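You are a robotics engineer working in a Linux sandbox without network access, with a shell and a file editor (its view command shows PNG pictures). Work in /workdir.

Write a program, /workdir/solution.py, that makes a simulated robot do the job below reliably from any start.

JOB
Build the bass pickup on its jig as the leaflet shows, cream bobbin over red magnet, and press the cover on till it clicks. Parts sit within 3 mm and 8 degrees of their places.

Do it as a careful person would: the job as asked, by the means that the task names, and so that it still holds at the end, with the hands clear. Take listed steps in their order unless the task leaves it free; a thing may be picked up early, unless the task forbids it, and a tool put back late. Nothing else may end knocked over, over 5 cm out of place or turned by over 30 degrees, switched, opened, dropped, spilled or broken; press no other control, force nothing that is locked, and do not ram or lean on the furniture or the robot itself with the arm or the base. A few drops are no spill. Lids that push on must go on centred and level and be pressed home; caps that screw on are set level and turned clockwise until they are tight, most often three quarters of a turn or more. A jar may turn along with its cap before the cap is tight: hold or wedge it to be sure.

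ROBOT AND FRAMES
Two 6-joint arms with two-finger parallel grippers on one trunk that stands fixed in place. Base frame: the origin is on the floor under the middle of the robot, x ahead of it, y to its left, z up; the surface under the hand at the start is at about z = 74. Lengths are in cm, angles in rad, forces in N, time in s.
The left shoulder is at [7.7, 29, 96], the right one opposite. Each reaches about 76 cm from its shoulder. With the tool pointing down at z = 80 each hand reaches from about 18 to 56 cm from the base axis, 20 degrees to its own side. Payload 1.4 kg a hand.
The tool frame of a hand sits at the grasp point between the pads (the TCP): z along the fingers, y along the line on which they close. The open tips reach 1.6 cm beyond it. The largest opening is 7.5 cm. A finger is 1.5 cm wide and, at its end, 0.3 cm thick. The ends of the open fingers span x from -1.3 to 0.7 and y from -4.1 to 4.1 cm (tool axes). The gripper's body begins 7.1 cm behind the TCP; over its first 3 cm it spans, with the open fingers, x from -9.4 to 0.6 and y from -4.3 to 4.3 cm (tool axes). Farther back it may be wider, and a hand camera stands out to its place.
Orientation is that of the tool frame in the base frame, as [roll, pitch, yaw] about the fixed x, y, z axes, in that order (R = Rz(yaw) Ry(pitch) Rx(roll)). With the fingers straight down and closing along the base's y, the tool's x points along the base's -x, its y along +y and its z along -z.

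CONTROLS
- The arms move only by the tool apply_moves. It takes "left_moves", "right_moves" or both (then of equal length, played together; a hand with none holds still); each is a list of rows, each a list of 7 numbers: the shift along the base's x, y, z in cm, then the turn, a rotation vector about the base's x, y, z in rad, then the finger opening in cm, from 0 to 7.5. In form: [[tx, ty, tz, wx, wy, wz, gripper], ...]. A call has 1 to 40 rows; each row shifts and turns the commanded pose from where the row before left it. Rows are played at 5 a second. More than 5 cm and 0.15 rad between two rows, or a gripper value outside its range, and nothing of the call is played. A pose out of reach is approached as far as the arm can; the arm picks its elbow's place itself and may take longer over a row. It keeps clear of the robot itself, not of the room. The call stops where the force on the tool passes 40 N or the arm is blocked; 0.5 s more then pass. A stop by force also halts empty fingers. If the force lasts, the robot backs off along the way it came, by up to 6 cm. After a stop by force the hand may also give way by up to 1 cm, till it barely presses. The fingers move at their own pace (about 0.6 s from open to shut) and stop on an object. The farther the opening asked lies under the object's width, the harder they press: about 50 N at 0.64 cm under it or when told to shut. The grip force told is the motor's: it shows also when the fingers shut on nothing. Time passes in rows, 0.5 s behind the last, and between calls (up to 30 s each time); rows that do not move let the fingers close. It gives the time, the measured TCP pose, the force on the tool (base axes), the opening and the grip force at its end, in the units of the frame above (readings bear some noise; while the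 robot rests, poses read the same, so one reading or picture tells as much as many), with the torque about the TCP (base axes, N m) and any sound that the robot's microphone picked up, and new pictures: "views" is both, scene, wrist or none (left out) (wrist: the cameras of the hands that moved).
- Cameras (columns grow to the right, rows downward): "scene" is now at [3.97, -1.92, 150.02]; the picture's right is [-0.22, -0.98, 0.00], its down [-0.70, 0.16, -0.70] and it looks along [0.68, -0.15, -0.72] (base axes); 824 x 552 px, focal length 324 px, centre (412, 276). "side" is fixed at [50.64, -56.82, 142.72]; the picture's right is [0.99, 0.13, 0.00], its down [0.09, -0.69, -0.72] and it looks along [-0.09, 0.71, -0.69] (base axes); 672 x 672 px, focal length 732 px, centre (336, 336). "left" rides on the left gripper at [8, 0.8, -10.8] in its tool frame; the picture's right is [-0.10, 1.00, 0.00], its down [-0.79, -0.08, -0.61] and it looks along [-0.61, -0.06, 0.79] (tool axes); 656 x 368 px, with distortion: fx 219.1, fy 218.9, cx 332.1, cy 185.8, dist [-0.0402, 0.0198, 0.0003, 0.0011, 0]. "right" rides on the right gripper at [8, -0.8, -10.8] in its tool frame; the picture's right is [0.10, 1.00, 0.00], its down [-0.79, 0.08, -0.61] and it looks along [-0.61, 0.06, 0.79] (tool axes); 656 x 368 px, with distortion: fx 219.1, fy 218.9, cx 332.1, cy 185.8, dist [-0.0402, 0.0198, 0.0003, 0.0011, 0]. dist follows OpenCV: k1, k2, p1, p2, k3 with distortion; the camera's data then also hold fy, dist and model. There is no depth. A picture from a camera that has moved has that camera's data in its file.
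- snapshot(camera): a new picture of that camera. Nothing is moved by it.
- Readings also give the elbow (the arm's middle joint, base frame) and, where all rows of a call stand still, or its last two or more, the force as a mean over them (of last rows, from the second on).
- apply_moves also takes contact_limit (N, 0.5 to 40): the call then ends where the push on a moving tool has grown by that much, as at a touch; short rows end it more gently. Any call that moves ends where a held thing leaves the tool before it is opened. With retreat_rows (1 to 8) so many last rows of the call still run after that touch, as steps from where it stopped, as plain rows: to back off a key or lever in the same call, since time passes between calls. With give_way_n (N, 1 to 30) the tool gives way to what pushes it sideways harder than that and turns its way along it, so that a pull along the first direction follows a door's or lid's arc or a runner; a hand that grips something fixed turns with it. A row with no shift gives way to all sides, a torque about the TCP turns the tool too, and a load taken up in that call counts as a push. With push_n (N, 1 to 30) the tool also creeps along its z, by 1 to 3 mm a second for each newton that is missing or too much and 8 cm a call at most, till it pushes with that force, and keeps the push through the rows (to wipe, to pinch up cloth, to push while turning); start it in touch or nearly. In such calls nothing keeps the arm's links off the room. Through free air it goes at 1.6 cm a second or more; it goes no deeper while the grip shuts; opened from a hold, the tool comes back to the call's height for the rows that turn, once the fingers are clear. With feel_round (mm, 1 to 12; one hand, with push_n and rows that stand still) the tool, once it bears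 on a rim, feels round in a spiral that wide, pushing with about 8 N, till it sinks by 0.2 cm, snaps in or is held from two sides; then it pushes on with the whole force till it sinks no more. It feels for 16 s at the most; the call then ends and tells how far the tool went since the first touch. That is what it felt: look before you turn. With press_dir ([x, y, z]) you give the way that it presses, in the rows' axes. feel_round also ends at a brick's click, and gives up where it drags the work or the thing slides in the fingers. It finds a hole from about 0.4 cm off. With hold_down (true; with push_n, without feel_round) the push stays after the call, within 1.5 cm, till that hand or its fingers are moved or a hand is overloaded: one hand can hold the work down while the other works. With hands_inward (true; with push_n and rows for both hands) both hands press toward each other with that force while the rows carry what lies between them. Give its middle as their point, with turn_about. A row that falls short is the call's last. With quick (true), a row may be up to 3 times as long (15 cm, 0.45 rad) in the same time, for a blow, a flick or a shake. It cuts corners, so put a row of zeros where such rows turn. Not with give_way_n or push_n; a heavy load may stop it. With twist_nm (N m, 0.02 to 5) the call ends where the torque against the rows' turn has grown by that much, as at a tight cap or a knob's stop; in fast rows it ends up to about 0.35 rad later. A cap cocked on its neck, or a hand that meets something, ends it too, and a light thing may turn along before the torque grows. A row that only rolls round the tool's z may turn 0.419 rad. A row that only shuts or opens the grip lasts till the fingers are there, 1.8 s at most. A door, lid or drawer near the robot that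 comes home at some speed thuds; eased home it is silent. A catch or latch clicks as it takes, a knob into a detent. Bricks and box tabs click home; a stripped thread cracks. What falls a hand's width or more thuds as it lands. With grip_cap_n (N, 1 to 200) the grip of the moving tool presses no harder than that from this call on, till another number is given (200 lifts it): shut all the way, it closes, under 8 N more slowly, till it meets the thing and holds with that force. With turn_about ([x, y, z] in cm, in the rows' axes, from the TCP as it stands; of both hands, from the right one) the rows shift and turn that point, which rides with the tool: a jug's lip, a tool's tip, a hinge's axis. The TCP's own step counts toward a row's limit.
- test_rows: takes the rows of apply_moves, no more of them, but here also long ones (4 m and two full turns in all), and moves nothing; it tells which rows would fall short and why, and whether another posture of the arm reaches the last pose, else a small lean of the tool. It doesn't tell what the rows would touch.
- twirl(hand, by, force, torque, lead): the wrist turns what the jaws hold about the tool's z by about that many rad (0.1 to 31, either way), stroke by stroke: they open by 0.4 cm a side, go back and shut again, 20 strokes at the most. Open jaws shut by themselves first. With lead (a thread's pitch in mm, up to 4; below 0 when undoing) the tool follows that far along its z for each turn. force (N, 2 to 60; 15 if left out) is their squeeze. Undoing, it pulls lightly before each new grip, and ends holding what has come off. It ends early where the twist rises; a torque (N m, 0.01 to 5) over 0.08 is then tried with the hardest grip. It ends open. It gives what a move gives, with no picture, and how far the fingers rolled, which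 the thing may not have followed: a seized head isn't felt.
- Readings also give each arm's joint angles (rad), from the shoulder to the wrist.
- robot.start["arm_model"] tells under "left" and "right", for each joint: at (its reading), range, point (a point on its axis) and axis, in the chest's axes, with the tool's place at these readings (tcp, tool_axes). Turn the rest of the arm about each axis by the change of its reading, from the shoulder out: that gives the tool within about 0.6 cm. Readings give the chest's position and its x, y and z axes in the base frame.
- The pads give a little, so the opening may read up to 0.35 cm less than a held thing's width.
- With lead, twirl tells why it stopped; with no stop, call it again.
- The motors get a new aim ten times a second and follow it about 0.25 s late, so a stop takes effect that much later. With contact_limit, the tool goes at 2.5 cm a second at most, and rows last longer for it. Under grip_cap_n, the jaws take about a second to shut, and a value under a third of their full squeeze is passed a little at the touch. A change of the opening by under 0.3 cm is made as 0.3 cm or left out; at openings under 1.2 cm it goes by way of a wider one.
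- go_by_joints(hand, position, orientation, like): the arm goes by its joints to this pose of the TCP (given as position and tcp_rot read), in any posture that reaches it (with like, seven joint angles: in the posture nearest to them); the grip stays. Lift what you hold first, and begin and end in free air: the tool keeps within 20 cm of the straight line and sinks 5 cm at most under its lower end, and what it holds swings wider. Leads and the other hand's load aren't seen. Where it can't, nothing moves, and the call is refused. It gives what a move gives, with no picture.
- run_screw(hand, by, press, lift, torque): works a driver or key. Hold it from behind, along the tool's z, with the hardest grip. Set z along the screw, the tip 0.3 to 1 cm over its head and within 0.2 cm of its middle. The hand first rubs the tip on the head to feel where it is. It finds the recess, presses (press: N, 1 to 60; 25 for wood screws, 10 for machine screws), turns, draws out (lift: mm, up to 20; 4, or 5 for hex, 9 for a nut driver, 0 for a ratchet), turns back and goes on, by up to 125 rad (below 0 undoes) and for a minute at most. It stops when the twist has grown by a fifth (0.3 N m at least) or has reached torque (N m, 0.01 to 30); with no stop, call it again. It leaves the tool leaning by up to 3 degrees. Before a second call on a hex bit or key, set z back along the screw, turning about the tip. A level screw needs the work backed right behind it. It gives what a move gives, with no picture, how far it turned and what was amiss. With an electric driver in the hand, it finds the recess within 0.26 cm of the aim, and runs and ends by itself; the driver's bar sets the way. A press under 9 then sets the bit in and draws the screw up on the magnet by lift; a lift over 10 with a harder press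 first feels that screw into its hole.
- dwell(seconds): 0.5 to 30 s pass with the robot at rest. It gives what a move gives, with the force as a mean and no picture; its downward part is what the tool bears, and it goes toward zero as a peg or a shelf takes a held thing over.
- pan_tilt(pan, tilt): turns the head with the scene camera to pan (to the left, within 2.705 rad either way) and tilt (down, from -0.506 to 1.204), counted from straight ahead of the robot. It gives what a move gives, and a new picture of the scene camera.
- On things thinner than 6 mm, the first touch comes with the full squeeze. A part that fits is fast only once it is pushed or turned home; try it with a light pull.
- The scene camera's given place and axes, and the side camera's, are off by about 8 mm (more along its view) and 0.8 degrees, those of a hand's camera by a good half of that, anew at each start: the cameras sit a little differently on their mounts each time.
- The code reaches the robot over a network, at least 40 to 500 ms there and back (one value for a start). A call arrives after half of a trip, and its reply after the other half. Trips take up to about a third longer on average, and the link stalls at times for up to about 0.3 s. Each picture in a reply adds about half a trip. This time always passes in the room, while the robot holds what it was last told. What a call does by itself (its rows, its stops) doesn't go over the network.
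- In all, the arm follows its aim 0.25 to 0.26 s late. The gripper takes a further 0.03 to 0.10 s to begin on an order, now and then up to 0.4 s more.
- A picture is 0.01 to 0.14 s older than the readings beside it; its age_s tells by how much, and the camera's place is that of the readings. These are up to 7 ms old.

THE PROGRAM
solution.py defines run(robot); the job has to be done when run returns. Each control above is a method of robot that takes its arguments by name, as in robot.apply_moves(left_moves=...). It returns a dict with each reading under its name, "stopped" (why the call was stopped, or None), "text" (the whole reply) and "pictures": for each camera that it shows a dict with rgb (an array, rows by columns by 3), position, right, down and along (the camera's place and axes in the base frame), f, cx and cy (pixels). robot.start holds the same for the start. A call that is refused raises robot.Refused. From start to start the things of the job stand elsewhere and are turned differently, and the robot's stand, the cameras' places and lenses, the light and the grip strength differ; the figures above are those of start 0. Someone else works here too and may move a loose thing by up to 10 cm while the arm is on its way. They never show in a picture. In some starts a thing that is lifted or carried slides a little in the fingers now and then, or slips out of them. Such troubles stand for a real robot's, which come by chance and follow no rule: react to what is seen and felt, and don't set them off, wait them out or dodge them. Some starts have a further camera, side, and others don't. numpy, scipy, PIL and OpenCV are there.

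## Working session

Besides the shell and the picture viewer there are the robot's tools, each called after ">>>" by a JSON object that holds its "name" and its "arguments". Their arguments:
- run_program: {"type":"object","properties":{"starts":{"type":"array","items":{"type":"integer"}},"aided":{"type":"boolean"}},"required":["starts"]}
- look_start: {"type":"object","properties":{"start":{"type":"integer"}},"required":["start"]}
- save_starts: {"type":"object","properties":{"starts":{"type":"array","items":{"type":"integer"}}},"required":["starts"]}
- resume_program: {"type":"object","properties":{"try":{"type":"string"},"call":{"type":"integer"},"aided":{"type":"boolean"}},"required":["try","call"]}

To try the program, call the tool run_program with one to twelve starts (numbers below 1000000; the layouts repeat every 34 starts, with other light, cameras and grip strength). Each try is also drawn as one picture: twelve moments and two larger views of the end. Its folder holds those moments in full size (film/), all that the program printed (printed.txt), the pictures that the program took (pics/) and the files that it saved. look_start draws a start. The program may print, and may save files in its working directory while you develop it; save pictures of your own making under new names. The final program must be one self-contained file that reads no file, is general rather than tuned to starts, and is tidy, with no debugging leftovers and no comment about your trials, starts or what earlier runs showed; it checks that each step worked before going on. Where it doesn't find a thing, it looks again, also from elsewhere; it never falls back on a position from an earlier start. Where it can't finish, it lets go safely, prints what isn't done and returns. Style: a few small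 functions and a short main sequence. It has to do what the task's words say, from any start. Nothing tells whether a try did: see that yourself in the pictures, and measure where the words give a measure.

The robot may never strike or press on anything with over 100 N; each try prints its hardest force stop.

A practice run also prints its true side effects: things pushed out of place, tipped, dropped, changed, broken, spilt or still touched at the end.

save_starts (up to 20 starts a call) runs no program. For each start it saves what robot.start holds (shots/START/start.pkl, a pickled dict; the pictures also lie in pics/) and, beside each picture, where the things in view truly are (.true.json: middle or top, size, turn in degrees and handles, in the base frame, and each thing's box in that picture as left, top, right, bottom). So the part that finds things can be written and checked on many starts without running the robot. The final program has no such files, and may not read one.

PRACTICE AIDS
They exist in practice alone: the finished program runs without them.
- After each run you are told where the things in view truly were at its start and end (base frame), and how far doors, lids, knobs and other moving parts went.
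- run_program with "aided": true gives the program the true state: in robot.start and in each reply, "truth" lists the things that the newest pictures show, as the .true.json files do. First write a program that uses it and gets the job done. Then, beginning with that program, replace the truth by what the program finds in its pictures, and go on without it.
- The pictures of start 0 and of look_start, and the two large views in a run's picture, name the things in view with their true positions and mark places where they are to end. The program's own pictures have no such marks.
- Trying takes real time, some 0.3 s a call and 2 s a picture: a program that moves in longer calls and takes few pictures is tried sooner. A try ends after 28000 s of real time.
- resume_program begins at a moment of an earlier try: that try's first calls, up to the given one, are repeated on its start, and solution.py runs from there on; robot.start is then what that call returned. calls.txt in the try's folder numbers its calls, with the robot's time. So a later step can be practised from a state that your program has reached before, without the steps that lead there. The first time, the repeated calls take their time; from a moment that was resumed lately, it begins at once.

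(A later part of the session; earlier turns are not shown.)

```bash
cd /workdir && sed -n 1200,1439p solution.py
```

```text
def pick(bench, part):
    """Take the part. True if the grasp is one that reaches its seat."""
    hand, grasp, direct = plan(bench, part)
    part.missed.append(part.pose @ grasp)
    bench.call(hand)
    bench.travel(hand, raised(part.pose @ grasp, 3.5), grip=span(part, grasp), look=True)
    confirm(bench, hand, part, doubt(0.2, 0.2, 0.08, 0.4, 0.4, 1.5))
    hand.ease(raised(part.pose @ grasp, GRIP_DEPTH[part.kind] + 0.8 + 0.2 * is_toppled(part, part.pose)), 0.4)
    confirm(bench, hand, part, doubt(0.12, 0.12, 0.06, 0.3, 0.3, 1))
    hand.ease(part.pose @ grasp, 0.11, lift=0.8)
    part.pose, part.holder, part.taken, part.taken_at = squared(part, inv(hand.pose) @ part.pose), hand, True, hand.pose
    hand.hold(4, grip=0)
    hand.rise(2.2, look=True)
    check_grip(bench, hand, part, FRESH)
    part.missed.pop()
    return direct


def release(hand, part):
    """Open the fingers a little and draw them up."""
    part.pose, part.holder = hand.pose @ part.pose, None
    hand.hold(2, grip=hand.opening + (0.65 if part.kind == "pole" else 0.9))
    hand.rise(2.5)


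def way_down(bench, hand, part):
    """Where the tool sets the held part on the table, level if it can; failing that, where it took the part."""
    pitches = [(abs(pitch) / 2, abs(np.radians(pitch)) * part.size[0] / 2, spin(1, pitch))
               for pitch in (0, 8, -8, 20, -20, 35, -35)]
    best = (np.inf, part.taken_at)
    for count, place in enumerate(islice(spare_places(bench, part), 60)):
        for (cost, T), (extra, height, turn) in product(spare_poses(part, [place]), pitches):
            tool = raised(T, height) @ turn @ inv(part.pose)
            cost += extra - tilt(tool) / 30 + set_down_effort(bench, hand, part, tool, 0.4)
            best = min(best, (cost, tool), key=first)
        if count > 0 and best[0] < 2:
            break
    return best[1]


def put_aside(bench, hand, part):
    tool = way_down(bench, hand, part)
    bench.travel(hand, raised(tool, 3), look=True)
    bench.orient(hand)
    hand.settle(raised(tool, 1.5))
    hand.ease(raised(tool, 0.8), 0.3)
    hand.sink(min(hand.pose[2, 3] - tool[2, 3] - 0.1, 0.8), 1.5)
    hand.relax()
    release(hand, part)


def hover(bench, hand, part, aim, aside):
    """Settle over the part's seat till the picture shows it that far aside. False if it never does."""
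    for tolerance in (0.06, 0.07, 0.09, 0.12, 0.2):
        hand.settle(aim(LANDING[part.kind][0], aside), look=True)
        check_grip(bench, hand, part)
        if hand.view.oriented and norm(part.misfit()[0][:2] - aside) < tolerance:
            return True
    return False


def has_slipped_in(part):
    """Whether the part, still in the fingers, has gone down into its place."""
    step, corners = part.misfit()
    return corners[:, 2].max() < LANDING[part.kind][2] and norm(step[:2]) < 0.5 and is_centred(part, 0.1)


def better_lead(hand, part, lead):
    """How far aside to hover after a landing that has missed."""
    step = part.misfit()[0]
    if part.kind == "magnet":
        return np.clip(lead - 0.5 * step[:2], -0.2, 0.2)
    if abs(step[2] / ON_TOP.get(part.kind, np.inf) - 1) < 0.2:  # its known height tells how far it is from the camera
        ray = hand.pose[:3, :3] @ (part.pose - hand.eye)[:3, 3]
        return 0.8 * (step[2] - ON_TOP[part.kind]) * ray[:2] / ray[2] - SHORT[part.kind] * hand.outward()
    return lead


def insert(bench, hand, part):
    """Land the part on its place again and again, till it slips in. False if it never does."""
    side = np.argmin([bench.effort(hand, T @ inv(part.pose), part, 0.4) for T in part.seats()])

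    def aim(height, aside=(0, 0)):
        return pose((*aside, height)) @ part.seats()[side] @ inv(part.pose)

    def well_held():
        too_deep = part.kind == "magnet" and apply(inv(part.pose), CORNER)[2] < -0.25
        return bench.effort(hand, aim(0), part, 0.4) < 7 and not too_deep

    if not well_held():
        return False
    high, low, _ = LANDING[part.kind]
    bench.travel(hand, aim(high + 1.5), look=True)
    check_grip(bench, hand, part)
    hand.settle(aim(high + 0.6))
    lead = -SHORT[part.kind] * hand.outward()
    sweep = unit((hand.pose @ hand.eye)[:2, 2]) * (part.kind not in ("magnet", "pole"))
    for attempt, depth in enumerate(DEPTHS):
        if not well_held():
            break
        if hover(bench, hand, part, aim, lead + depth * sweep + RNG.normal(0, min(0.03 * attempt, 0.06), 2)):
            hand.sink(max(part.misfit()[0][2] - low, 0.2), 2, look=True)
            if bench.orient(hand):
                if has_slipped_in(part):
                    hand.relax()
                    if is_centred(part, 0.13):  # the hand shifts a little as it stops pushing
                        return True
                lead = better_lead(hand, part, lead)
    hand.rise(2.5)
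    hand.restate()
    return False


def press(bench, part, force, spot=(0, 0)):
    """Push on the part's top with the shut fingertips, harder and harder, up to that force or till it clicks."""
    top = part.pose @ pose((*spot, part.size[2] / 2 + 0.1))
    hands = sorted(bench.hands, key=lambda hand: hand.pose[2, 3])
    tools = ((hand, top @ attitude(yaw, lean) @ pose(-CORNER))
             for hand, lean, yaw in product(hands, range(20, 50, 4), (90, -90)))
    hand, tool = next((way for way in tools if bench.effort(*way, part) < 0.7), (None, None))
    if hand is None:
        raise Mishap("it can't be reached to be pressed")
    bench.call(hand)
    bench.travel(hand, raised(tool, 2.5), grip=0, look=True)
    bench.orient(hand)
    hand.ease(raised(tool, 0.8), 0.15)
    hand.sink(0.8, 2)
    for pushed in range(2, force, 2):  # the arm is stiffer against a slanting push, and stops if it trails by 15 cm
        hand.play([hand.command + hand.strain(2, 0.45 * (pushed >= 10))] * 2)
        if hand.clicked or hand.lead() > 13.5:
            break
    hand.relax()
    hand.rise(2.5)


def fasten(part):
    """From now on the part is a landmark."""
    seat = part.seats()[0]
    yaw = heading(seat) + (heading(part.pose) - heading(seat) + 90) % 180 - 90
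    part.pose, part.fixed = level(*part.pose[:2, 3], seat[2, 3], yaw), True


def get_clear(bench, part):
    """After a mishap: note if the part has left the hand, and lift the hands."""
    hand = part.holder
    if hand and hand.opening < 0.3:
        part.pose, part.holder = level(*hand.pose[:2, 3], TABLE + part.size[2] / 2, 0), None
    for hand in bench.hands:
        if hand.pose[2, 3] < TABLE + 8:
            hand.rise(3)
            hand.restate()


def install(bench, part):
    """Bring the part to its seat, in as many tries as it takes."""
    trouble = pressed = direct = False
    for attempt in range(20):
        try:
            if trouble:
                get_clear(bench, part)
            trouble = False
            if not part.holder:
                bench.locate(part)
                if is_seated(part) and (is_centred(part, 0.135) or attempt >= 5):
                    return fasten(part)
                pressed = not pressed and is_stuck(part)
                if pressed:
                    press(bench, part, 6)
                    continue
                direct = pick(bench, part)
            if direct and insert(bench, part.holder, part):
                release(part.holder, part)
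            else:
                put_aside(bench, part.holder, part)
        except Mishap as mishap:
            print(f"{part.label}: {mishap}; trying again")
            trouble = True
    raise Mishap(f"the {part.label} does not go into its place")


def prepare(bench):
    """Find the things with the head, from another angle if need be, and calibrate both hands on the jig."""
    left, right = bench.hands
    for pan in (0, 0.3, -0.3):
        with suppress(Mishap):
            view = bench.overview(pan)
            bench.find_fixtures(view)
            bench.find_parts(view)
            bench.find_rests(view)
            if min(bench.jig.match, bench.tray.match) > 0.25 and bench.calibrate(right) and bench.measure_tray(right):
                if bench.calibrate(left):
                    return
    raise Mishap("the jig and the tray can't be made out")


def snap_home(bench, cover):
    """Level the cover by a light push near each long edge, as it may hang aslant, and press it on till it clicks."""
    for hand in bench.hands:
        hand.clicked = False
    for along in (0, 0, 2, -2, 0):
        try:
            for force, across in (4, 1.5), (4, -1.5), (30, 0):
                press(bench, cover, force, (along, across))
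        except Mishap as mishap:
            print(f"pressing the cover: {mishap}")
            get_clear(bench, cover)
        if any(hand.clicked for hand in bench.hands):
            return
        cover.fixed = False
        install(bench, cover)
    raise Mishap("the cover is on, but no click was heard")


def withdraw(bench):
    """Set down whatever is still held, and take the hands away."""
    for part in bench.parts:
        with suppress(Mishap):
            if part.holder:
                get_clear(bench, part)
            if part.holder:
                put_aside(bench, part.holder, part)
    for hand in bench.hands:
        with suppress(Mishap):
            bench.park(hand)


def run(robot):
    bench = Bench(robot)
    try:
        prepare(bench)
        for part in bench.parts:
            install(bench, part)
        snap_home(bench, bench.cover)
        print("The pickup is built and its cover has clicked.")
    except Exception as trouble:  # whatever it is, the hands must let go and get clear
        missing = [part.label for part in bench.parts if not part.fixed]
        print(f"Not done: {trouble}. Not in place:", ", ".join(missing) or "nothing")
    withdraw(bench)
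```

>>> {"name": "run_program", "arguments": {"starts": [412,413,414,415,416,417,418,419,420,421,422]}}

```text
start 412: the program ran to its end; ended at 1142 s after 429 calls; force stops 1, the hardest at 40 N; side effects: none; picture: runs/050_start412/film.png
truly, at the start (base frame, cm): brass base plate middle [44.0, 14.2, 76.0], turned -90.0 degrees; red bar magnet middle [49.5, 14.2, 74.3], turned -89.0 degrees; cream bobbin middle [42.9, -0.8, 74.6], turned -109.0 degrees; blue bar magnet middle [57.3, 14.1, 74.3], turned -89.0 degrees; black bobbin middle [40.7, -15.3, 74.6], turned -54.0 degrees; pole piece middle [48.6, -14.1, 75.5], turned -90.0 degrees; pole piece middle [48.6, -17.9, 75.5], turned -90.0 degrees; pole piece middle [52.2, -14.1, 75.5], turned -90.0 degrees; pole piece middle [52.2, -17.9, 75.5], turned -90.0 degrees; pole piece middle [55.8, -14.1, 75.5], turned -90.0 degrees; pole piece middle [55.8, -17.9, 75.5], turned -90.0 degrees; pole piece middle [59.4, -14.1, 75.5], turned -90.0 degrees; pole piece middle [59.4, -17.9, 75.5], turned -90.0 degrees; bass pickup cover middle [64.5, 11.4, 75.0], turned -104.0 degrees; thumb nut middle [42.1, 48.1, 89.7], turned -90.0 degrees; valve cage middle [42.1, 38.0, 86.0], turned -90.0 degrees
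truly, at the end (base frame, cm): brass base plate middle [53.5, -1.0, 76.8], turned -90.0 degrees; red bar magnet middle [52.4, -1.1, 76.5], turned 90.0 degrees; cream bobbin middle [52.4, -1.0, 77.4], turned -90.0 degrees; blue bar magnet middle [54.6, -0.9, 76.5], turned -90.0 degrees; pole piece middle [54.6, 0.0, 77.7], turned -109.0 degrees; pole piece middle [54.6, 1.9, 77.7], turned -90.0 degrees; pole piece middle [54.6, -3.9, 77.7], turned -90.0 degrees; pole piece middle [54.6, -2.0, 77.7], turned -91.0 degrees; pole piece middle [52.4, 0.0, 77.7], turned -92.0 degrees; pole piece middle [52.4, 1.9, 77.7], turned -92.0 degrees; pole piece middle [52.4, -3.9, 77.7], turned -91.0 degrees; pole piece middle [52.4, -2.0, 77.7], turned -90.0 degrees; bass pickup cover middle [53.5, -1.0, 77.3], turned -90.0 degrees; thumb nut middle [42.1, 27.9, 89.7], turned -90.0 degrees; valve cage middle [42.1, 38.0, 86.0], turned -90.0 degrees; thumb nut middle [42.1, 48.1, 89.7], turned -90.0 degrees
truly, parts that move: amplifier tone knob turns from -135 (shut) to 135 (open) degrees: -135 at the start, -135 to -135 on the way, -135 at the end
pole: stopped in row 2 (right hand): the force on the tool passed its limit at 40 N (the readings are from after the stop); the commanded pose is now the measured one; trying again
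The pickup is built and its cover has clicked.

start 413: the program ran to its end; ended at 1116 s after 435 calls; force stops 0; side effects: none; picture: runs/050_start413/film.png
truly, at the start (base frame, cm): brass base plate middle [44.0, 14.2, 76.0], turned -90.0 degrees; red bar magnet middle [50.9, 14.2, 75.2], turned -90.0 degrees; cream bobbin middle [41.0, 0.1, 74.6], turned -99.0 degrees; blue bar magnet middle [55.3, 14.5, 75.2], turned -88.0 degrees; black bobbin middle [40.8, -10.3, 74.6], turned -88.0 degrees; pole piece middle [48.6, -14.1, 75.5], turned -90.0 degrees; pole piece middle [48.6, -17.9, 75.5], turned -90.0 degrees; pole piece middle [52.2, -14.1, 75.5], turned -90.0 degrees; pole piece middle [52.2, -17.9, 75.5], turned -90.0 degrees; pole piece middle [55.8, -14.1, 75.5], turned -90.0 degrees; pole piece middle [55.8, -17.9, 75.5], turned -96.0 degrees; pole piece middle [59.4, -14.1, 75.5], turned -90.0 degrees; pole piece middle [59.4, -17.9, 75.5], turned -90.0 degrees; bass pickup cover middle [61.9, 7.3, 75.0], turned -74.0 degrees; thumb nut middle [42.1, 27.9, 89.7], turned -90.0 degrees; flannel middle [35.5, -53.4, 76.0], its own corners [[32.0, -41.4, 74.2], [35.3, -52.5, 74.1], [46.6, -61.9, 75.8], [30.9, -51.8, 74.2]], 24% lying open
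truly, at the end (base frame, cm): brass base plate middle [53.5, -1.0, 76.8], turned -90.0 degrees; red bar magnet middle [52.4, -1.1, 76.5], turned 90.0 degrees; cream bobbin middle [52.4, -1.0, 77.4], turned -90.0 degrees; blue bar magnet middle [54.6, -1.0, 76.5], turned -90.0 degrees; black bobbin middle [54.5, -1.0, 77.4], turned -90.0 degrees; pole piece middle [54.5, 0.0, 77.7], turned -90.0 degrees; pole piece middle [54.5, 1.9, 77.7], turned -94.0 degrees; pole piece middle [54.6, -3.9, 77.7], turned -91.0 degrees; pole piece middle [54.6, -2.0, 77.7], turned -91.0 degrees; pole piece middle [52.4, 0.0, 77.7], turned -90.0 degrees; pole piece middle [52.4, 1.9, 77.7], turned -95.0 degrees; pole piece middle [52.4, -3.9, 77.7], turned -91.0 degrees; pole piece middle [52.4, -2.0, 77.7], turned -90.0 degrees; bass pickup cover middle [53.5, -1.0, 77.3], turned -90.0 degrees; thumb nut middle [42.1, 27.9, 89.7], turned -90.0 degrees; valve cage middle [42.1, 38.0, 86.0], turned -90.0 degrees
truly, parts that move: amplifier tone knob turns from -135 (shut) to 135 (open) degrees: -135 at the start, -135 to -135 on the way, -135 at the end
red magnet: it is not in the hand; trying again
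The pickup is built and its cover has clicked.

start 414: the program ran to its end; ended at 1169 s after 440 calls; force stops 0; side effects: none; picture: runs/050_start414/film.png
truly, at the start (base frame, cm): brass base plate middle [44.0, 14.2, 76.0], turned -90.0 degrees; red bar magnet middle [48.3, 13.1, 74.3], turned -86.0 degrees; cream bobbin middle [41.0, 2.4, 74.6], turned -78.0 degrees; blue bar magnet middle [57.2, 12.3, 74.3], turned -92.0 degrees; black bobbin middle [37.2, -9.6, 74.6], turned -76.0 degrees; pole piece middle [48.6, -14.1, 75.5], turned -90.0 degrees; pole piece middle [48.6, -17.9, 75.5], turned -90.0 degrees; pole piece middle [52.2, -14.1, 75.5], turned -90.0 degrees; pole piece middle [52.2, -17.9, 75.5], turned -90.0 degrees; pole piece middle [55.8, -14.1, 75.5], turned -90.0 degrees; pole piece middle [55.8, -17.9, 75.5], turned -90.0 degrees; pole piece middle [59.4, -14.1, 75.5], turned -90.0 degrees; pole piece middle [59.4, -17.9, 75.5], turned -90.0 degrees; bass pickup cover middle [62.3, 15.9, 75.0], turned -88.0 degrees; thumb nut middle [42.1, 48.1, 89.7], turned -90.0 degrees; valve cage middle [42.1, 38.0, 86.0], turned -90.0 degrees
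truly, at the end (base frame, cm): brass base plate middle [53.5, -1.0, 76.8], turned -90.0 degrees; red bar magnet middle [52.4, -1.1, 76.5], turned 90.0 degrees; cream bobbin middle [52.4, -1.0, 77.4], turned -90.0 degrees; blue bar magnet middle [54.6, -0.9, 76.5], turned -90.0 degrees; black bobbin middle [54.6, -1.0, 77.4], turned -90.0 degrees; pole piece middle [54.6, 0.0, 77.7], turned -91.0 degrees; pole piece middle [54.6, 1.9, 77.7], turned -87.0 degrees; pole piece middle [54.6, -3.9, 77.7], turned -90.0 degrees; pole piece middle [54.6, -2.0, 77.7], turned -90.0 degrees; pole piece middle [52.4, 0.0, 77.7], turned -93.0 degrees; pole piece middle [52.4, 1.9, 77.7], turned -90.0 degrees; pole piece middle [52.4, -3.9, 77.7], turned -91.0 degrees; pole piece middle [52.4, -2.0, 77.7], turned -92.0 degrees; bass pickup cover middle [53.5, -1.0, 77.3], turned -90.0 degrees; thumb nut middle [42.1, 27.9, 89.7], turned -90.0 degrees; valve cage middle [42.1, 38.0, 86.0], turned -90.0 degrees
truly, parts that move: amplifier tone knob turns from -135 (shut) to 135 (open) degrees: -135 at the start, -135 to -135 on the way, -135 at the end
The pickup is built and its cover has clicked.

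start 415: the program ran to its end; ended at 1081 s after 441 calls; force stops 0; side effects: none; picture: runs/050_start415/film.png
truly, at the start (base frame, cm): brass base plate middle [44.0, 14.2, 76.0], turned -90.0 degrees; red bar magnet middle [51.4, 14.4, 75.2], turned -87.0 degrees; cream bobbin middle [38.0, -3.4, 74.6], turned -103.0 degrees; blue bar magnet middle [54.9, 14.3, 75.2], turned -85.0 degrees; black bobbin middle [43.5, -5.9, 74.6], turned -78.0 degrees; pole piece middle [48.6, -14.1, 75.5], turned -90.0 degrees; pole piece middle [48.6, -17.9, 75.5], turned -90.0 degrees; pole piece middle [52.2, -14.1, 75.5], turned -90.0 degrees; pole piece middle [52.2, -17.9, 75.5], turned -90.0 degrees; pole piece middle [55.8, -14.1, 75.5], turned -90.0 degrees; pole piece middle [55.8, -17.9, 75.5], turned -90.0 degrees; pole piece middle [59.4, -14.1, 75.5], turned -90.0 degrees; pole piece middle [59.4, -17.9, 75.5], turned -90.0 degrees; bass pickup cover middle [62.2, 15.1, 75.0], turned -97.0 degrees; thumb nut middle [42.1, 48.1, 89.7], turned -90.0 degrees; valve cage middle [42.1, 38.0, 86.0], turned -90.0 degrees
truly, at the end (base frame, cm): brass base plate middle [53.5, -1.0, 76.8], turned -90.0 degrees; red bar magnet middle [52.4, -1.1, 76.5], turned 90.0 degrees; cream bobbin middle [52.4, -1.0, 77.4], turned -90.0 degrees; blue bar magnet middle [54.6, -1.1, 76.5], turned 91.0 degrees; black bobbin middle [54.6, -0.9, 77.4], turned -90.0 degrees; pole piece middle [54.6, 0.1, 77.7], turned -91.0 degrees; pole piece middle [54.6, 2.0, 77.7], turned -84.0 degrees; pole piece middle [54.6, -3.8, 77.7], turned -89.0 degrees; pole piece middle [54.6, -1.9, 77.7], turned -91.0 degrees; pole piece middle [52.4, 0.0, 77.7],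 turned -89.0 degrees; pole piece middle [52.4, 2.0, 77.7], turned -90.0 degrees; pole piece middle [52.4, -3.9, 77.7], turned -90.0 degrees; pole piece middle [52.4, -1.9, 77.7], turned -91.0 degrees; bass pickup cover middle [53.5, -1.0, 77.3], turned -89.0 degrees; thumb nut middle [42.1, 27.9, 89.7], turned -90.0 degrees; valve cage middle [42.1, 38.0, 86.0], turned -90.0 degrees
truly, parts that move: amplifier tone knob turns from -135 (shut) to 135 (open) degrees: -135 at the start, -135 to -135 on the way, -135 at the end
cover: stopped in row 11 (left hand): the held thing left the tool; the commanded pose is now the measured one; trying again
cover: it is not in the hand; trying again
cover: it is not in the hand; trying again
The pickup is built and its cover has clicked.

start 416: the program ran to its end; ended at 1137 s after 415 calls; force stops 0; side effects: none; picture: runs/050_start416/film.png
truly, at the start (base frame, cm): brass base plate middle [44.0, 14.2, 76.0], turned -90.0 degrees; red bar magnet middle [50.9, 14.2, 75.2], turned -90.0 degrees; cream bobbin middle [39.4, 1.7, 74.6], turned -83.0 degrees; blue bar magnet middle [55.1, 14.2, 75.2], turned -90.0 degrees; black bobbin middle [44.2, -8.2, 74.6], turned -96.0 degrees; pole piece middle [48.6, -14.1, 75.5], turned -90.0 degrees; pole piece middle [48.6, -17.9, 75.5], turned -90.0 degrees; pole piece middle [52.2, -14.1, 75.5], turned -90.0 degrees; pole piece middle [52.2, -17.9, 75.5], turned -90.0 degrees; pole piece middle [55.8, -14.1, 75.5], turned -90.0 degrees; pole piece middle [55.8, -17.9, 75.5], turned -90.0 degrees; pole piece middle [59.4, -14.1, 75.5], turned -90.0 degrees; pole piece middle [59.4, -17.9, 75.5], turned -90.0 degrees; bass pickup cover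 middle [61.1, 15.2, 75.0], turned -69.0 degrees; thumb nut middle [42.1, 48.1, 89.7], turned -90.0 degrees; valve cage middle [42.1, 38.0, 86.0], turned -90.0 degrees
truly, at the end (base frame, cm): brass base plate middle [53.5, -1.0, 76.8], turned -90.0 degrees; red bar magnet middle [52.4, -1.1, 76.5], turned 90.0 degrees; cream bobbin middle [52.4, -1.1, 77.4], turned -90.0 degrees; blue bar magnet middle [54.6, -1.1, 76.5], turned -90.0 degrees; black bobbin middle [54.6, -1.0, 77.4], turned -90.0 degrees; pole piece middle [54.6, -0.1, 77.7], turned -90.0 degrees; pole piece middle [54.6, 1.9, 77.7], turned -90.0 degrees; pole piece middle [54.6, -4.0, 77.7], turned -90.0 degrees; pole piece middle [54.6, -2.0, 77.7], turned -90.0 degrees; pole piece middle [52.4, -0.1, 77.7], turned -90.0 degrees; pole piece middle [52.4, 1.9, 77.7], turned -90.0 degrees; pole piece middle [52.4, -4.0, 77.7], turned -90.0 degrees; pole piece middle [52.4, -2.1, 77.7], turned -91.0 degrees; bass pickup cover middle [53.5, -1.0, 77.3], turned -90.0 degrees; thumb nut middle [42.1, 27.9, 89.7], turned -90.0 degrees; valve cage middle [42.1, 38.0, 86.0], turned -90.0 degrees
truly, parts that move: amplifier tone knob turns from -135 (shut) to 135 (open) degrees: -135 at the start, -135 to -135 on the way, -135 at the end
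black bobbin: it is not where it was seen; trying again
The pickup is built and its cover has clicked.

start 417: the program ran to its end; ended at 1076 s after 416 calls; force stops 0; side effects: none; picture: runs/050_start417/film.png
truly, at the start (base frame, cm): brass base plate middle [44.0, 14.2, 76.0], turned -90.0 degrees; red bar magnet middle [49.2, 13.7, 74.3], turned -94.0 degrees; cream bobbin middle [38.7, 1.6, 74.6], turned -96.0 degrees; blue bar magnet middle [57.1, 11.9, 74.3], turned -91.0 degrees; black bobbin middle [45.5, -8.8, 74.6], turned -90.0 degrees; pole piece middle [48.6, -14.1, 75.5], turned -90.0 degrees; pole piece middle [48.6, -17.9, 75.5], turned -90.0 degrees; pole piece middle [52.2, -14.1, 75.5], turned -90.0 degrees; pole piece middle [52.2, -17.9, 75.5], turned -90.0 degrees; pole piece middle [55.8, -14.1, 75.5], turned -92.0 degrees; pole piece middle [55.8, -17.9, 75.5], turned -90.0 degrees; pole piece middle [59.4, -14.1, 75.5], turned -90.0 degrees; pole piece middle [59.4, -17.9, 75.5], turned -90.0 degrees; bass pickup cover middle [62.8, 14.0, 75.0], turned -85.0 degrees; flannel middle [35.5, -53.4, 76.0], its own corners [[31.9, -41.4, 74.2], [35.3, -52.5, 74.1], [46.6, -61.9, 75.8], [30.9, -51.9, 74.2]], 24% lying open; thumb nut middle [42.1, 27.9, 89.7], turned -90.0 degrees
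truly, at the end (base frame, cm): brass base plate middle [53.5, -1.0, 76.8], turned -90.0 degrees; red bar magnet middle [52.4, -1.0, 76.5], turned 90.0 degrees; cream bobbin middle [52.4, -1.1, 77.4], turned -90.0 degrees; blue bar magnet middle [54.6, -1.1, 76.5], turned -90.0 degrees; black bobbin middle [54.6, -1.0, 77.4], turned -90.0 degrees; pole piece middle [54.6, -0.1, 77.7], turned -90.0 degrees; pole piece middle [54.6, 1.9, 77.7], turned -90.0 degrees; pole piece middle [54.6, -4.0, 77.7], turned -91.0 degrees; pole piece middle [54.6, -2.0, 77.7], turned -90.0 degrees; pole piece middle [52.4, -0.1, 77.7], turned -94.0 degrees; pole piece middle [52.4, 1.9, 77.7], turned -91.0 degrees; pole piece middle [52.4, -4.0, 77.7], turned -90.0 degrees; pole piece middle [52.4, -2.1, 77.7], turned -91.0 degrees; bass pickup cover middle [53.5, -1.0, 77.3], turned -90.0 degrees; thumb nut middle [42.1, 27.9, 89.7], turned -90.0 degrees; valve cage middle [42.1, 38.0, 86.0], turned -90.0 degrees
truly, parts that move: amplifier tone knob turns from -135 (shut) to 135 (open) degrees: -135 at the start, -135 to -135 on the way, -135 at the end
The pickup is built and its cover has clicked.

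start 418: the program ran to its end; ended at 1191 s after 447 calls; force stops 0; side effects: none; picture: runs/050_start418/film.png
truly, at the start (base frame, cm): brass base plate middle [44.0, 14.2, 76.0], turned -90.0 degrees; red bar magnet middle [49.6, 16.1, 74.3], turned -88.0 degrees; cream bobbin middle [39.9, 0.6, 74.6], turned -104.0 degrees; blue bar magnet middle [56.8, 18.1, 74.3], turned -99.0 degrees; black bobbin middle [43.8, -12.7, 74.6], turned -98.0 degrees; pole piece middle [48.6, -14.1, 75.5], turned -90.0 degrees; pole piece middle [48.6, -17.9, 75.5], turned -90.0 degrees; pole piece middle [52.2, -14.1, 75.5], turned -90.0 degrees; pole piece middle [52.2, -17.9, 75.5], turned -90.0 degrees; pole piece middle [55.8, -14.1, 75.5], turned -90.0 degrees; pole piece middle [55.8, -17.9, 75.5], turned -90.0 degrees; pole piece middle [59.4, -14.1, 75.5], turned -90.0 degrees; pole piece middle [59.4, -17.9, 75.5], turned -90.0 degrees; bass pickup cover middle [62.1, 8.1, 75.0], turned -86.0 degrees; thumb nut middle [42.1, 27.9, 89.7], turned -90.0 degrees; flannel middle [35.5, -53.4, 76.0], its own corners [[31.9, -41.4, 74.2], [35.3, -52.5, 74.1], [46.6, -61.9, 75.8], [30.9, -51.9, 74.2]], 24% lying open
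truly, at the end (base frame, cm): brass base plate middle [53.5, -1.0, 76.8], turned -90.0 degrees; red bar magnet middle [52.4, -1.1, 76.5], turned 90.0 degrees; cream bobbin middle [52.4, -1.0, 77.4], turned -90.0 degrees; blue bar magnet middle [54.6, -1.1, 76.5], turned 90.0 degrees; black bobbin middle [54.6, -1.0, 77.4], turned -90.0 degrees; pole piece middle [54.6, -0.1, 77.7], turned -89.0 degrees; pole piece middle [54.6, 1.9, 77.7], turned -90.0 degrees; pole piece middle [54.6, -4.0, 77.7], turned -91.0 degrees; pole piece middle [54.6, -2.0, 77.7], turned -91.0 degrees; pole piece middle [52.4, -0.1, 77.7], turned -90.0 degrees; pole piece middle [52.4, 1.9, 77.7], turned -89.0 degrees; pole piece middle [52.4, -4.0, 77.7], turned -91.0 degrees; pole piece middle [52.4, -2.0, 77.7], turned -91.0 degrees; bass pickup cover middle [53.5, -1.0, 77.3], turned -90.0 degrees; thumb nut middle [42.1, 27.9, 89.7], turned -90.0 degrees; valve cage middle [42.1, 38.0, 86.0], turned -90.0 degrees
truly, parts that move: amplifier tone knob turns from -135 (shut) to 135 (open) degrees: -135 at the start, -135 to -135 on the way, -135 at the end
The pickup is built and its cover has clicked.

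start 419: the program ran to its end; ended at 1022 s after 412 calls; force stops 0; side effects: none; picture: runs/050_start419/film.png
truly, at the start (base frame, cm): brass base plate middle [44.0, 14.2, 76.0], turned -90.0 degrees; red bar magnet middle [49.4, 12.1, 74.3], turned -96.0 degrees; cream bobbin middle [40.7, 1.9, 74.6], turned -89.0 degrees; blue bar magnet middle [56.6, 18.9, 74.3], turned -81.0 degrees; black bobbin middle [38.0, -10.1, 74.6], turned -112.0 degrees; pole piece middle [48.6, -14.1, 75.5], turned -90.0 degrees; pole piece middle [48.6, -17.9, 75.5], turned -90.0 degrees; pole piece middle [52.2, -14.1, 75.5], turned -90.0 degrees; pole piece middle [52.2, -17.9, 75.5], turned -90.0 degrees; pole piece middle [55.8, -14.1, 75.5], turned -90.0 degrees; pole piece middle [55.8, -17.9, 75.5], turned -90.0 degrees; pole piece middle [59.4, -14.1, 75.5], turned -90.0 degrees; pole piece middle [59.4, -17.9, 75.5], turned -90.0 degrees; bass pickup cover middle [63.5, 4.4, 75.0], turned -79.0 degrees; thumb nut middle [42.1, 27.9, 89.7], turned -90.0 degrees; flannel middle [35.5, -53.4, 76.0], its own corners [[32.0, -41.4, 74.2], [35.3, -52.5, 74.1], [46.6, -61.9, 75.8], [30.9, -51.8, 74.2]], 24% lying open
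truly, at the end (base frame, cm): brass base plate middle [53.5, -1.0, 76.8], turned -90.0 degrees; red bar magnet middle [52.4, -1.1, 76.5], turned -90.0 degrees; cream bobbin middle [52.4, -1.0, 77.4], turned -90.0 degrees; blue bar magnet middle [54.6, -0.9, 76.5], turned -90.0 degrees; black bobbin middle [54.5, -1.0, 77.4], turned -90.0 degrees; pole piece middle [54.6, 0.0, 77.7], turned -91.0 degrees; pole piece middle [54.6, 1.9, 77.7], turned -90.0 degrees; pole piece middle [54.5, -3.9, 77.7], turned -92.0 degrees; pole piece middle [54.6, -2.0, 77.7], turned -91.0 degrees; pole piece middle [52.4, 0.0, 77.7], turned -78.0 degrees; pole piece middle [52.4, 1.9, 77.7], turned -92.0 degrees; pole piece middle [52.3, -3.9, 77.7], turned -90.0 degrees; pole piece middle [52.4, -2.0, 77.7], turned -90.0 degrees; bass pickup cover middle [53.5, -1.0, 77.3], turned -90.0 degrees; thumb nut middle [42.1, 27.9, 89.7], turned -90.0 degrees; valve cage middle [42.1, 38.0, 86.0], turned -90.0 degrees
truly, parts that move: amplifier tone knob turns from -135 (shut) to 135 (open) degrees: -135 at the start, -135 to -135 on the way, -135 at the end
The pickup is built and its cover has clicked.

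start 420: the program ran to its end; ended at 1023 s after 397 calls; force stops 0; side effects: none; picture: runs/050_start420/film.png
truly, at the start (base frame, cm): brass base plate middle [44.0, 14.2, 76.0], turned -90.0 degrees; red bar magnet middle [51.5, 14.2, 75.2], turned -86.0 degrees; cream bobbin middle [43.6, 0.1, 74.6], turned -69.0 degrees; blue bar magnet middle [55.7, 14.3, 75.2], turned -93.0 degrees; black bobbin middle [40.3, -15.2, 74.6], turned -116.0 degrees; pole piece middle [48.6, -14.1, 75.5], turned -90.0 degrees; pole piece middle [48.6, -17.9, 75.5], turned -90.0 degrees; pole piece middle [52.2, -14.1, 75.5], turned -90.0 degrees; pole piece middle [52.2, -17.9, 75.5], turned -90.0 degrees; pole piece middle [55.8, -14.1, 75.5], turned -90.0 degrees; pole piece middle [55.8, -17.9, 75.5], turned -90.0 degrees; pole piece middle [59.4, -14.1, 75.5], turned -90.0 degrees; pole piece middle [59.4, -17.9, 75.5], turned -90.0 degrees; bass pickup cover middle [61.2, 15.0, 75.0], turned -86.0 degrees; thumb nut middle [42.1, 27.9, 89.7], turned -90.0 degrees; flannel middle [35.5, -53.4, 76.0], its own corners [[32.0, -41.4, 74.2], [35.3, -52.5, 74.1], [46.6, -61.9, 75.8], [30.9, -51.8, 74.2]], 24% lying open
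truly, at the end (base frame, cm): brass base plate middle [53.5, -1.0, 76.8], turned -90.0 degrees; red bar magnet middle [52.4, -1.1, 76.5], turned -90.0 degrees; cream bobbin middle [52.4, -1.0, 77.4], turned -90.0 degrees; blue bar magnet middle [54.6, -1.2, 76.5], turned -90.0 degrees; pole piece middle [54.6, -0.1, 77.7], turned -89.0 degrees; pole piece middle [54.6, 1.9, 77.7], turned -91.0 degrees; pole piece middle [54.6, -4.0, 77.7], turned -90.0 degrees; pole piece middle [54.6, -2.0, 77.7], turned -90.0 degrees; pole piece middle [52.4, -0.1, 77.7], turned -89.0 degrees; pole piece middle [52.4, 1.9, 77.7], turned -90.0 degrees; pole piece middle [52.4, -4.0, 77.7], turned -89.0 degrees; pole piece middle [52.4, -2.0, 77.7], turned -89.0 degrees; bass pickup cover middle [53.5, -1.0, 77.3], turned -90.0 degrees; thumb nut middle [42.1, 27.9, 89.7], turned -90.0 degrees; valve cage middle [42.1, 38.0, 86.0], turned -90.0 degrees; new valve middle [42.1, 38.0, 83.1], turned -90.0 degrees
truly, parts that move: amplifier tone knob turns from -135 (shut) to 135 (open) degrees: -135 at the start, -135 to -135 on the way, -135 at the end
The pickup is built and its cover has clicked.

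start 421: the program ran to its end; ended at 1149 s after 446 calls; force stops 0; side effects: none; picture: runs/050_start421/film.png
truly, at the start (base frame, cm): brass base plate middle [44.0, 14.2, 76.0], turned -90.0 degrees; red bar magnet middle [48.9, 11.9, 74.3], turned -92.0 degrees; cream bobbin middle [42.3, 0.6, 74.6], turned -91.0 degrees; blue bar magnet middle [56.8, 16.7, 74.3], turned -83.0 degrees; black bobbin middle [36.5, 2.0, 74.6], turned -68.0 degrees; pole piece middle [48.6, -14.1, 75.5], turned -90.0 degrees; pole piece middle [48.6, -17.9, 75.5], turned -90.0 degrees; pole piece middle [52.2, -14.1, 75.5], turned -90.0 degrees; pole piece middle [52.2, -17.9, 75.5], turned -90.0 degrees; pole piece middle [55.8, -14.1, 75.5], turned -90.0 degrees; pole piece middle [55.8, -17.9, 75.5], turned -90.0 degrees; pole piece middle [59.4, -14.1, 75.5], turned -90.0 degrees; pole piece middle [59.4, -17.9, 75.5], turned -87.0 degrees; bass pickup cover middle [62.5, 14.9, 75.0], turned -95.0 degrees; thumb nut middle [42.1, 27.9, 89.7], turned -90.0 degrees; rectifier valve middle [42.1, 32.0, 82.6], turned -90.0 degrees
truly, at the end (base frame, cm): brass base plate middle [53.5, -1.0, 76.8], turned -90.0 degrees; red bar magnet middle [52.4, -1.0, 76.5], turned -90.0 degrees; cream bobbin middle [52.3, -1.0, 77.4], turned -90.0 degrees; blue bar magnet middle [54.6, -0.9, 76.5], turned -90.0 degrees; black bobbin middle [54.5, -1.0, 77.4], turned -90.0 degrees; pole piece middle [54.5, 0.0, 77.7], turned -90.0 degrees; pole piece middle [54.5, 1.9, 77.7], turned -90.0 degrees; pole piece middle [54.6, -3.9, 77.7], turned -90.0 degrees; pole piece middle [54.6, -2.0, 77.7], turned -91.0 degrees; pole piece middle [52.4, 0.0, 77.7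], turned -91.0 degrees; pole piece middle [52.4, 1.9, 77.7], turned -90.0 degrees; pole piece middle [52.3, -4.0, 77.7], turned -91.0 degrees; pole piece middle [52.4, -2.0, 77.7], turned -87.0 degrees; bass pickup cover middle [53.5, -1.0, 77.3], turned -90.0 degrees; thumb nut middle [42.1, 27.9, 89.7], turned -90.0 degrees; valve cage middle [42.1, 38.0, 86.0], turned -90.0 degrees
truly, parts that move: amplifier tone knob turns from -135 (shut) to 135 (open) degrees: -135 at the start, -135 to -135 on the way, -135 at the end
red magnet: stopped in row 8 (left hand): the held thing left the tool; the commanded pose is now the measured one; trying again
cover: stopped in row 5 (left hand): the held thing left the tool; the commanded pose is now the measured one; trying again
cover: stopped in row 5 (left hand): the held thing left the tool; the commanded pose is now the measured one; trying again
cover: stopped in row 5 (left hand): the held thing left the tool; the commanded pose is now the measured one; trying again
pressing the cover: the hand does not get where it should
The pickup is built and its cover has clicked.

start 422: the program ran to its end; ended at 1068 s after 416 calls; force stops 0; side effects: none; picture: runs/050_start422/film.png
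truly, at the start (base frame, cm): brass base plate middle [44.0, 14.2, 76.0], turned -90.0 degrees; red bar magnet middle [51.2, 14.3, 75.2], turned -89.0 degrees; cream bobbin middle [41.7, 2.2, 74.6], turned -97.0 degrees; blue bar magnet middle [55.5, 14.5, 75.2], turned -89.0 degrees; black bobbin middle [40.2, -13.0, 74.6], turned -75.0 degrees; pole piece middle [48.6, -14.1, 75.5], turned -90.0 degrees; pole piece middle [48.6, -17.9, 75.5], turned -90.0 degrees; pole piece middle [52.2, -14.1, 75.5], turned -90.0 degrees; pole piece middle [52.2, -17.9, 75.5], turned -90.0 degrees; pole piece middle [55.8, -14.1, 75.5], turned -90.0 degrees; pole piece middle [55.8, -17.9, 75.5], turned -90.0 degrees; pole piece middle [59.4, -14.1, 75.5], turned -90.0 degrees; pole piece middle [59.4, -17.9, 75.5], turned -84.0 degrees; bass pickup cover middle [65.9, 6.6, 75.0], turned -68.0 degrees; thumb nut middle [42.1, 27.9, 89.7], turned -90.0 degrees; flannel middle [35.5, -53.4, 76.0], its own corners [[32.0, -41.4, 74.2], [35.3, -52.5, 74.1], [46.6, -61.9, 75.8], [30.9, -51.8, 74.2]], 24% lying open
truly, at the end (base frame, cm): brass base plate middle [53.5, -1.0, 76.8], turned -90.0 degrees; red bar magnet middle [52.4, -1.0, 76.5], turned 90.0 degrees; cream bobbin middle [52.3, -1.0, 77.4], turned -90.0 degrees; blue bar magnet middle [54.6, -0.9, 76.5], turned -90.0 degrees; black bobbin middle [54.5, -1.0, 77.4], turned -90.0 degrees; pole piece middle [54.6, -0.1, 77.7], turned -90.0 degrees; pole piece middle [54.6, 1.9, 77.7], turned -90.0 degrees; pole piece middle [54.6, -4.0, 77.7], turned -90.0 degrees; pole piece middle [54.6, -2.0, 77.7], turned -90.0 degrees; pole piece middle [52.4, -0.1, 77.7], turned -91.0 degrees; pole piece middle [52.4,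 1.9, 77.7], turned -92.0 degrees; pole piece middle [52.4, -4.0, 77.7], turned -90.0 degrees; pole piece middle [52.4, -2.0, 77.7], turned -83.0 degrees; bass pickup cover middle [53.5, -1.0, 77.3], turned -90.0 degrees; thumb nut middle [42.1, 27.9, 89.7], turned -90.0 degrees; valve cage middle [42.1, 38.0, 86.0], turned -90.0 degrees
truly, parts that move: amplifier tone knob turns from -135 (shut) to 135 (open) degrees: -135 at the start, -135 to -135 on the way, -135 at the end
The pickup is built and its cover has clicked.
```

```bash
cd /workdir && ls runs/050_start412 | head; grep -n -i "stop" runs/050_start412/calls.txt | head; sed -n 1,5p runs/050_start412/calls.txt | cut -c1-300; ls runs/050_start412/pics | wc -l; ls runs/050_start412/pics | tail -12;  ls runs/050_start420/pics | tail -12; ls runs/050_start412/film
```

```text
calls.txt
film
film.png
pics
printed.txt
solution.py
1 2.5 s apply_moves
2 3.5 s go_by_joints
3 6.2 s apply_moves
4 7.1 s go_by_joints
5 8.4 s pan_tilt
404
441_left.json
441_left.png
442_left.json
442_left.png
447_left.json
447_left.png
448_left.json
448_left.png
458_left.json
458_left.png
468_left.json
468_left.png
413_left.json
413_left.png
414_left.json
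414_left.png
419_left.json
419_left.png
420_left.json
420_left.png
429_left.json
429_left.png
435_left.json
435_left.png
00_0s.png
01_41s.png
02_87s.png
03_129s.png
04_186s.png
05_268s.png
06_384s.png
07_542s.png
08_743s.png
09_875s.png
10_1023s.png
11_1142s.png
```

```bash
cd /workdir && cat runs/050_start412/printed.txt; awk '{d=$2-p; p=$2; print $0, d}' runs/050_start412/calls.txt | grep -v apply_moves | sed -n 1,60p; ls runs/050_start412/pics | grep png | tr '\n' ' '; echo; ls runs/050_start420/pics | grep png | tail -40 | tr '\n' ' '
```

```text
pole: stopped in row 2 (right hand): the force on the tool passed its limit at 40 N (the readings are from after the stop); the commanded pose is now the measured one; trying again
The pickup is built and its cover has clicked.
2 3.5 s go_by_joints 1
4 7.1 s go_by_joints 0.9
5 8.4 s pan_tilt 1.3
10 31.8 s go_by_joints 0.9
17 60.6 s go_by_joints 0.9
40 123.6 s go_by_joints 0.9
141 396.7 s go_by_joints 0.9
145 412.6 s go_by_joints 0.9
165 467.5 s go_by_joints 0.9
206 573.8 s go_by_joints 0.9
374 1009.0 s go_by_joints 0.9
429 1141.6 s go_by_joints 1
000_left.png 000_right.png 000_scene.png 000_side.png 006_scene.png 007_right.png 009_right.png 010_right.png 015_left.png 016_left.png 018_left.png 021_left.png 025_right.png 028_right.png 035_right.png 036_right.png 039_right.png 041_right.png 042_right.png 044_right.png 045_right.png 050_right.png 053_right.png 058_left.png 061_left.png 062_left.png 065_left.png 069_left.png 070_left.png 079_left.png 082_left.png 083_left.png 085_left.png 089_left.png 090_left.png 093_left.png 094_left.png 095_left.png 097_left.png 101_left.png 104_left.png 106_left.png 108_left.png 109_left.png 112_left.png 117_left.png 118_left.png 126_left.png 128_left.png 129_left.png 132_left.png 138_left.png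 139_left.png 141_left.png 142_left.png 143_left.png 145_left.png 149_left.png 151_left.png 154_left.png 155_left.png 157_left.png 160_left.png 161_left.png 164_left.png 165_left.png 166_left.png 167_left.png 172_left.png 174_left.png 178_right.png 182_left.png 184_left.png 188_left.png 189_left.png 192_left.png 193_left.png 194_left.png 198_left.png 200_left.png 205_right.png 207_right.png 209_right.png 210_right.png 213_right.png 217_right.png 218_right.png 220_right.png 221_right.png 223_right.png 224_right.png 225_right.png 226_right.png 230_right.png 232_right.png 235_right.png 237_right.png 238_right.png 240_right.png 250_right.png 252_right.png 254_right.png 255_right.png 257_right.png 263_right.png 264_right.png 266_right.png 267_right.png 268_right.png 272_right.png 275_right.png 277_right.png 279_right.png 280_right.png 282_right.png 285_right.png 286_right.png 289_right.png 290_right.png 291_right.png 292_right.png 293_right.png 294_right.png 295_right.png 296_right.png 297_right.png 301_right.png 304_right.png 306_right.png 308_right.png 309_right.png 311_right.png 314_right.png 315_right.png 318_right.png 319_right.png 320_right.png 324_right.png 326_right.png 328_right.png 330_right.png 331_right.png 333_right.png 338_right.png 339_right.png 341_right.png 342_right.png 343_right.png 344_right.png 345_right.png 349_right.png 351_right.png 354_right.png 356_right.png 357_right.png 359_right.png 362_right.png 363_right.png 365_right.png 366_right.png 367_right.png 368_right.png 369_right.png 374_right.png 376_right.png 378_right.png 380_right.png 381_right.png 383_right.png 386_right.png 387_right.png 389_right.png 391_right.png 395_right.png 397_right.png 399_right.png 401_right.png 402_right.png 404_right.png 408_right.png 409_right.png 412_right.png 413_right.png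 414_right.png 418_right.png 420_right.png 422_right.png 424_right.png 428_left.png 429_left.png 431_left.png 435_left.png 436_left.png 438_left.png 439_left.png 440_left.png 441_left.png 442_left.png 447_left.png 448_left.png 458_left.png 468_left.png 
345_right.png 347_right.png 350_right.png 352_right.png 353_right.png 355_right.png 358_right.png 359_right.png 361_right.png 362_right.png 363_right.png 368_right.png 370_right.png 372_right.png 374_right.png 375_right.png 377_right.png 380_right.png 381_right.png 383_right.png 384_right.png 386_right.png 387_right.png 391_right.png 393_right.png 395_right.png 397_right.png 401_left.png 402_left.png 405_left.png 408_left.png 409_left.png 411_left.png 412_left.png 413_left.png 414_left.png 419_left.png 420_left.png 429_left.png 435_left.png 
```

```bash
cd /workdir && python3 - <<'E'
import cv2, numpy as np
def sheet(items, cols, name):
    ims=[]
    for r,n in items:
        im=cv2.imread(f'runs/{r}/pics/{n}.png'); im=im[0:330,120:540].copy()
        cv2.putText(im,f'{r[-3:]} {n}',(4,16),0,0.55,(0,255,255),2); ims.append(im)
    while len(ims)%cols: ims.append(0*ims[0])
    cv2.imwrite(name,np.vstack([np.hstack(ims[i:i+cols]) for i in range(0,len(ims),cols)]))
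a='050_start412'; b='050_start420'
sheet([(a,n) for n in '205_right 207_right 209_right 210_right 213_right 217_right 218_right 220_right 221_right 223_right 224_right 225_right'.split()],4,'m0.png')
sheet([(a,'422_right'),(a,'424_right'),(a,'468_left'),(b,'393_right'),(b,'397_right'),(b,'435_left')],3,'m1.png')
E
sed -n 190,215p runs/050_start412/calls.txt | tr '\n' ';'
```

```text
190 533.1 s apply_moves;191 537.5 s apply_moves;192 538.4 s apply_moves;193 542.1 s apply_moves;194 543.0 s apply_moves;195 546.8 s apply_moves;196 547.7 s apply_moves;197 552.7 s apply_moves;198 556.0 s apply_moves;199 556.9 s apply_moves;200 560.2 s apply_moves;201 563.4 s apply_moves;202 566.5 s apply_moves;203 569.6 s apply_moves;204 570.8 s apply_moves;205 572.9 s apply_moves;206 573.8 s go_by_joints;207 577.4 s apply_moves;208 578.3 s apply_moves;209 582.1 s apply_moves;210 583.0 s apply_moves;211 586.8 s apply_moves;212 587.7 s apply_moves;213 592.6 s apply_moves;214 596.0 s apply_moves;215 596.9 s apply_moves;
```

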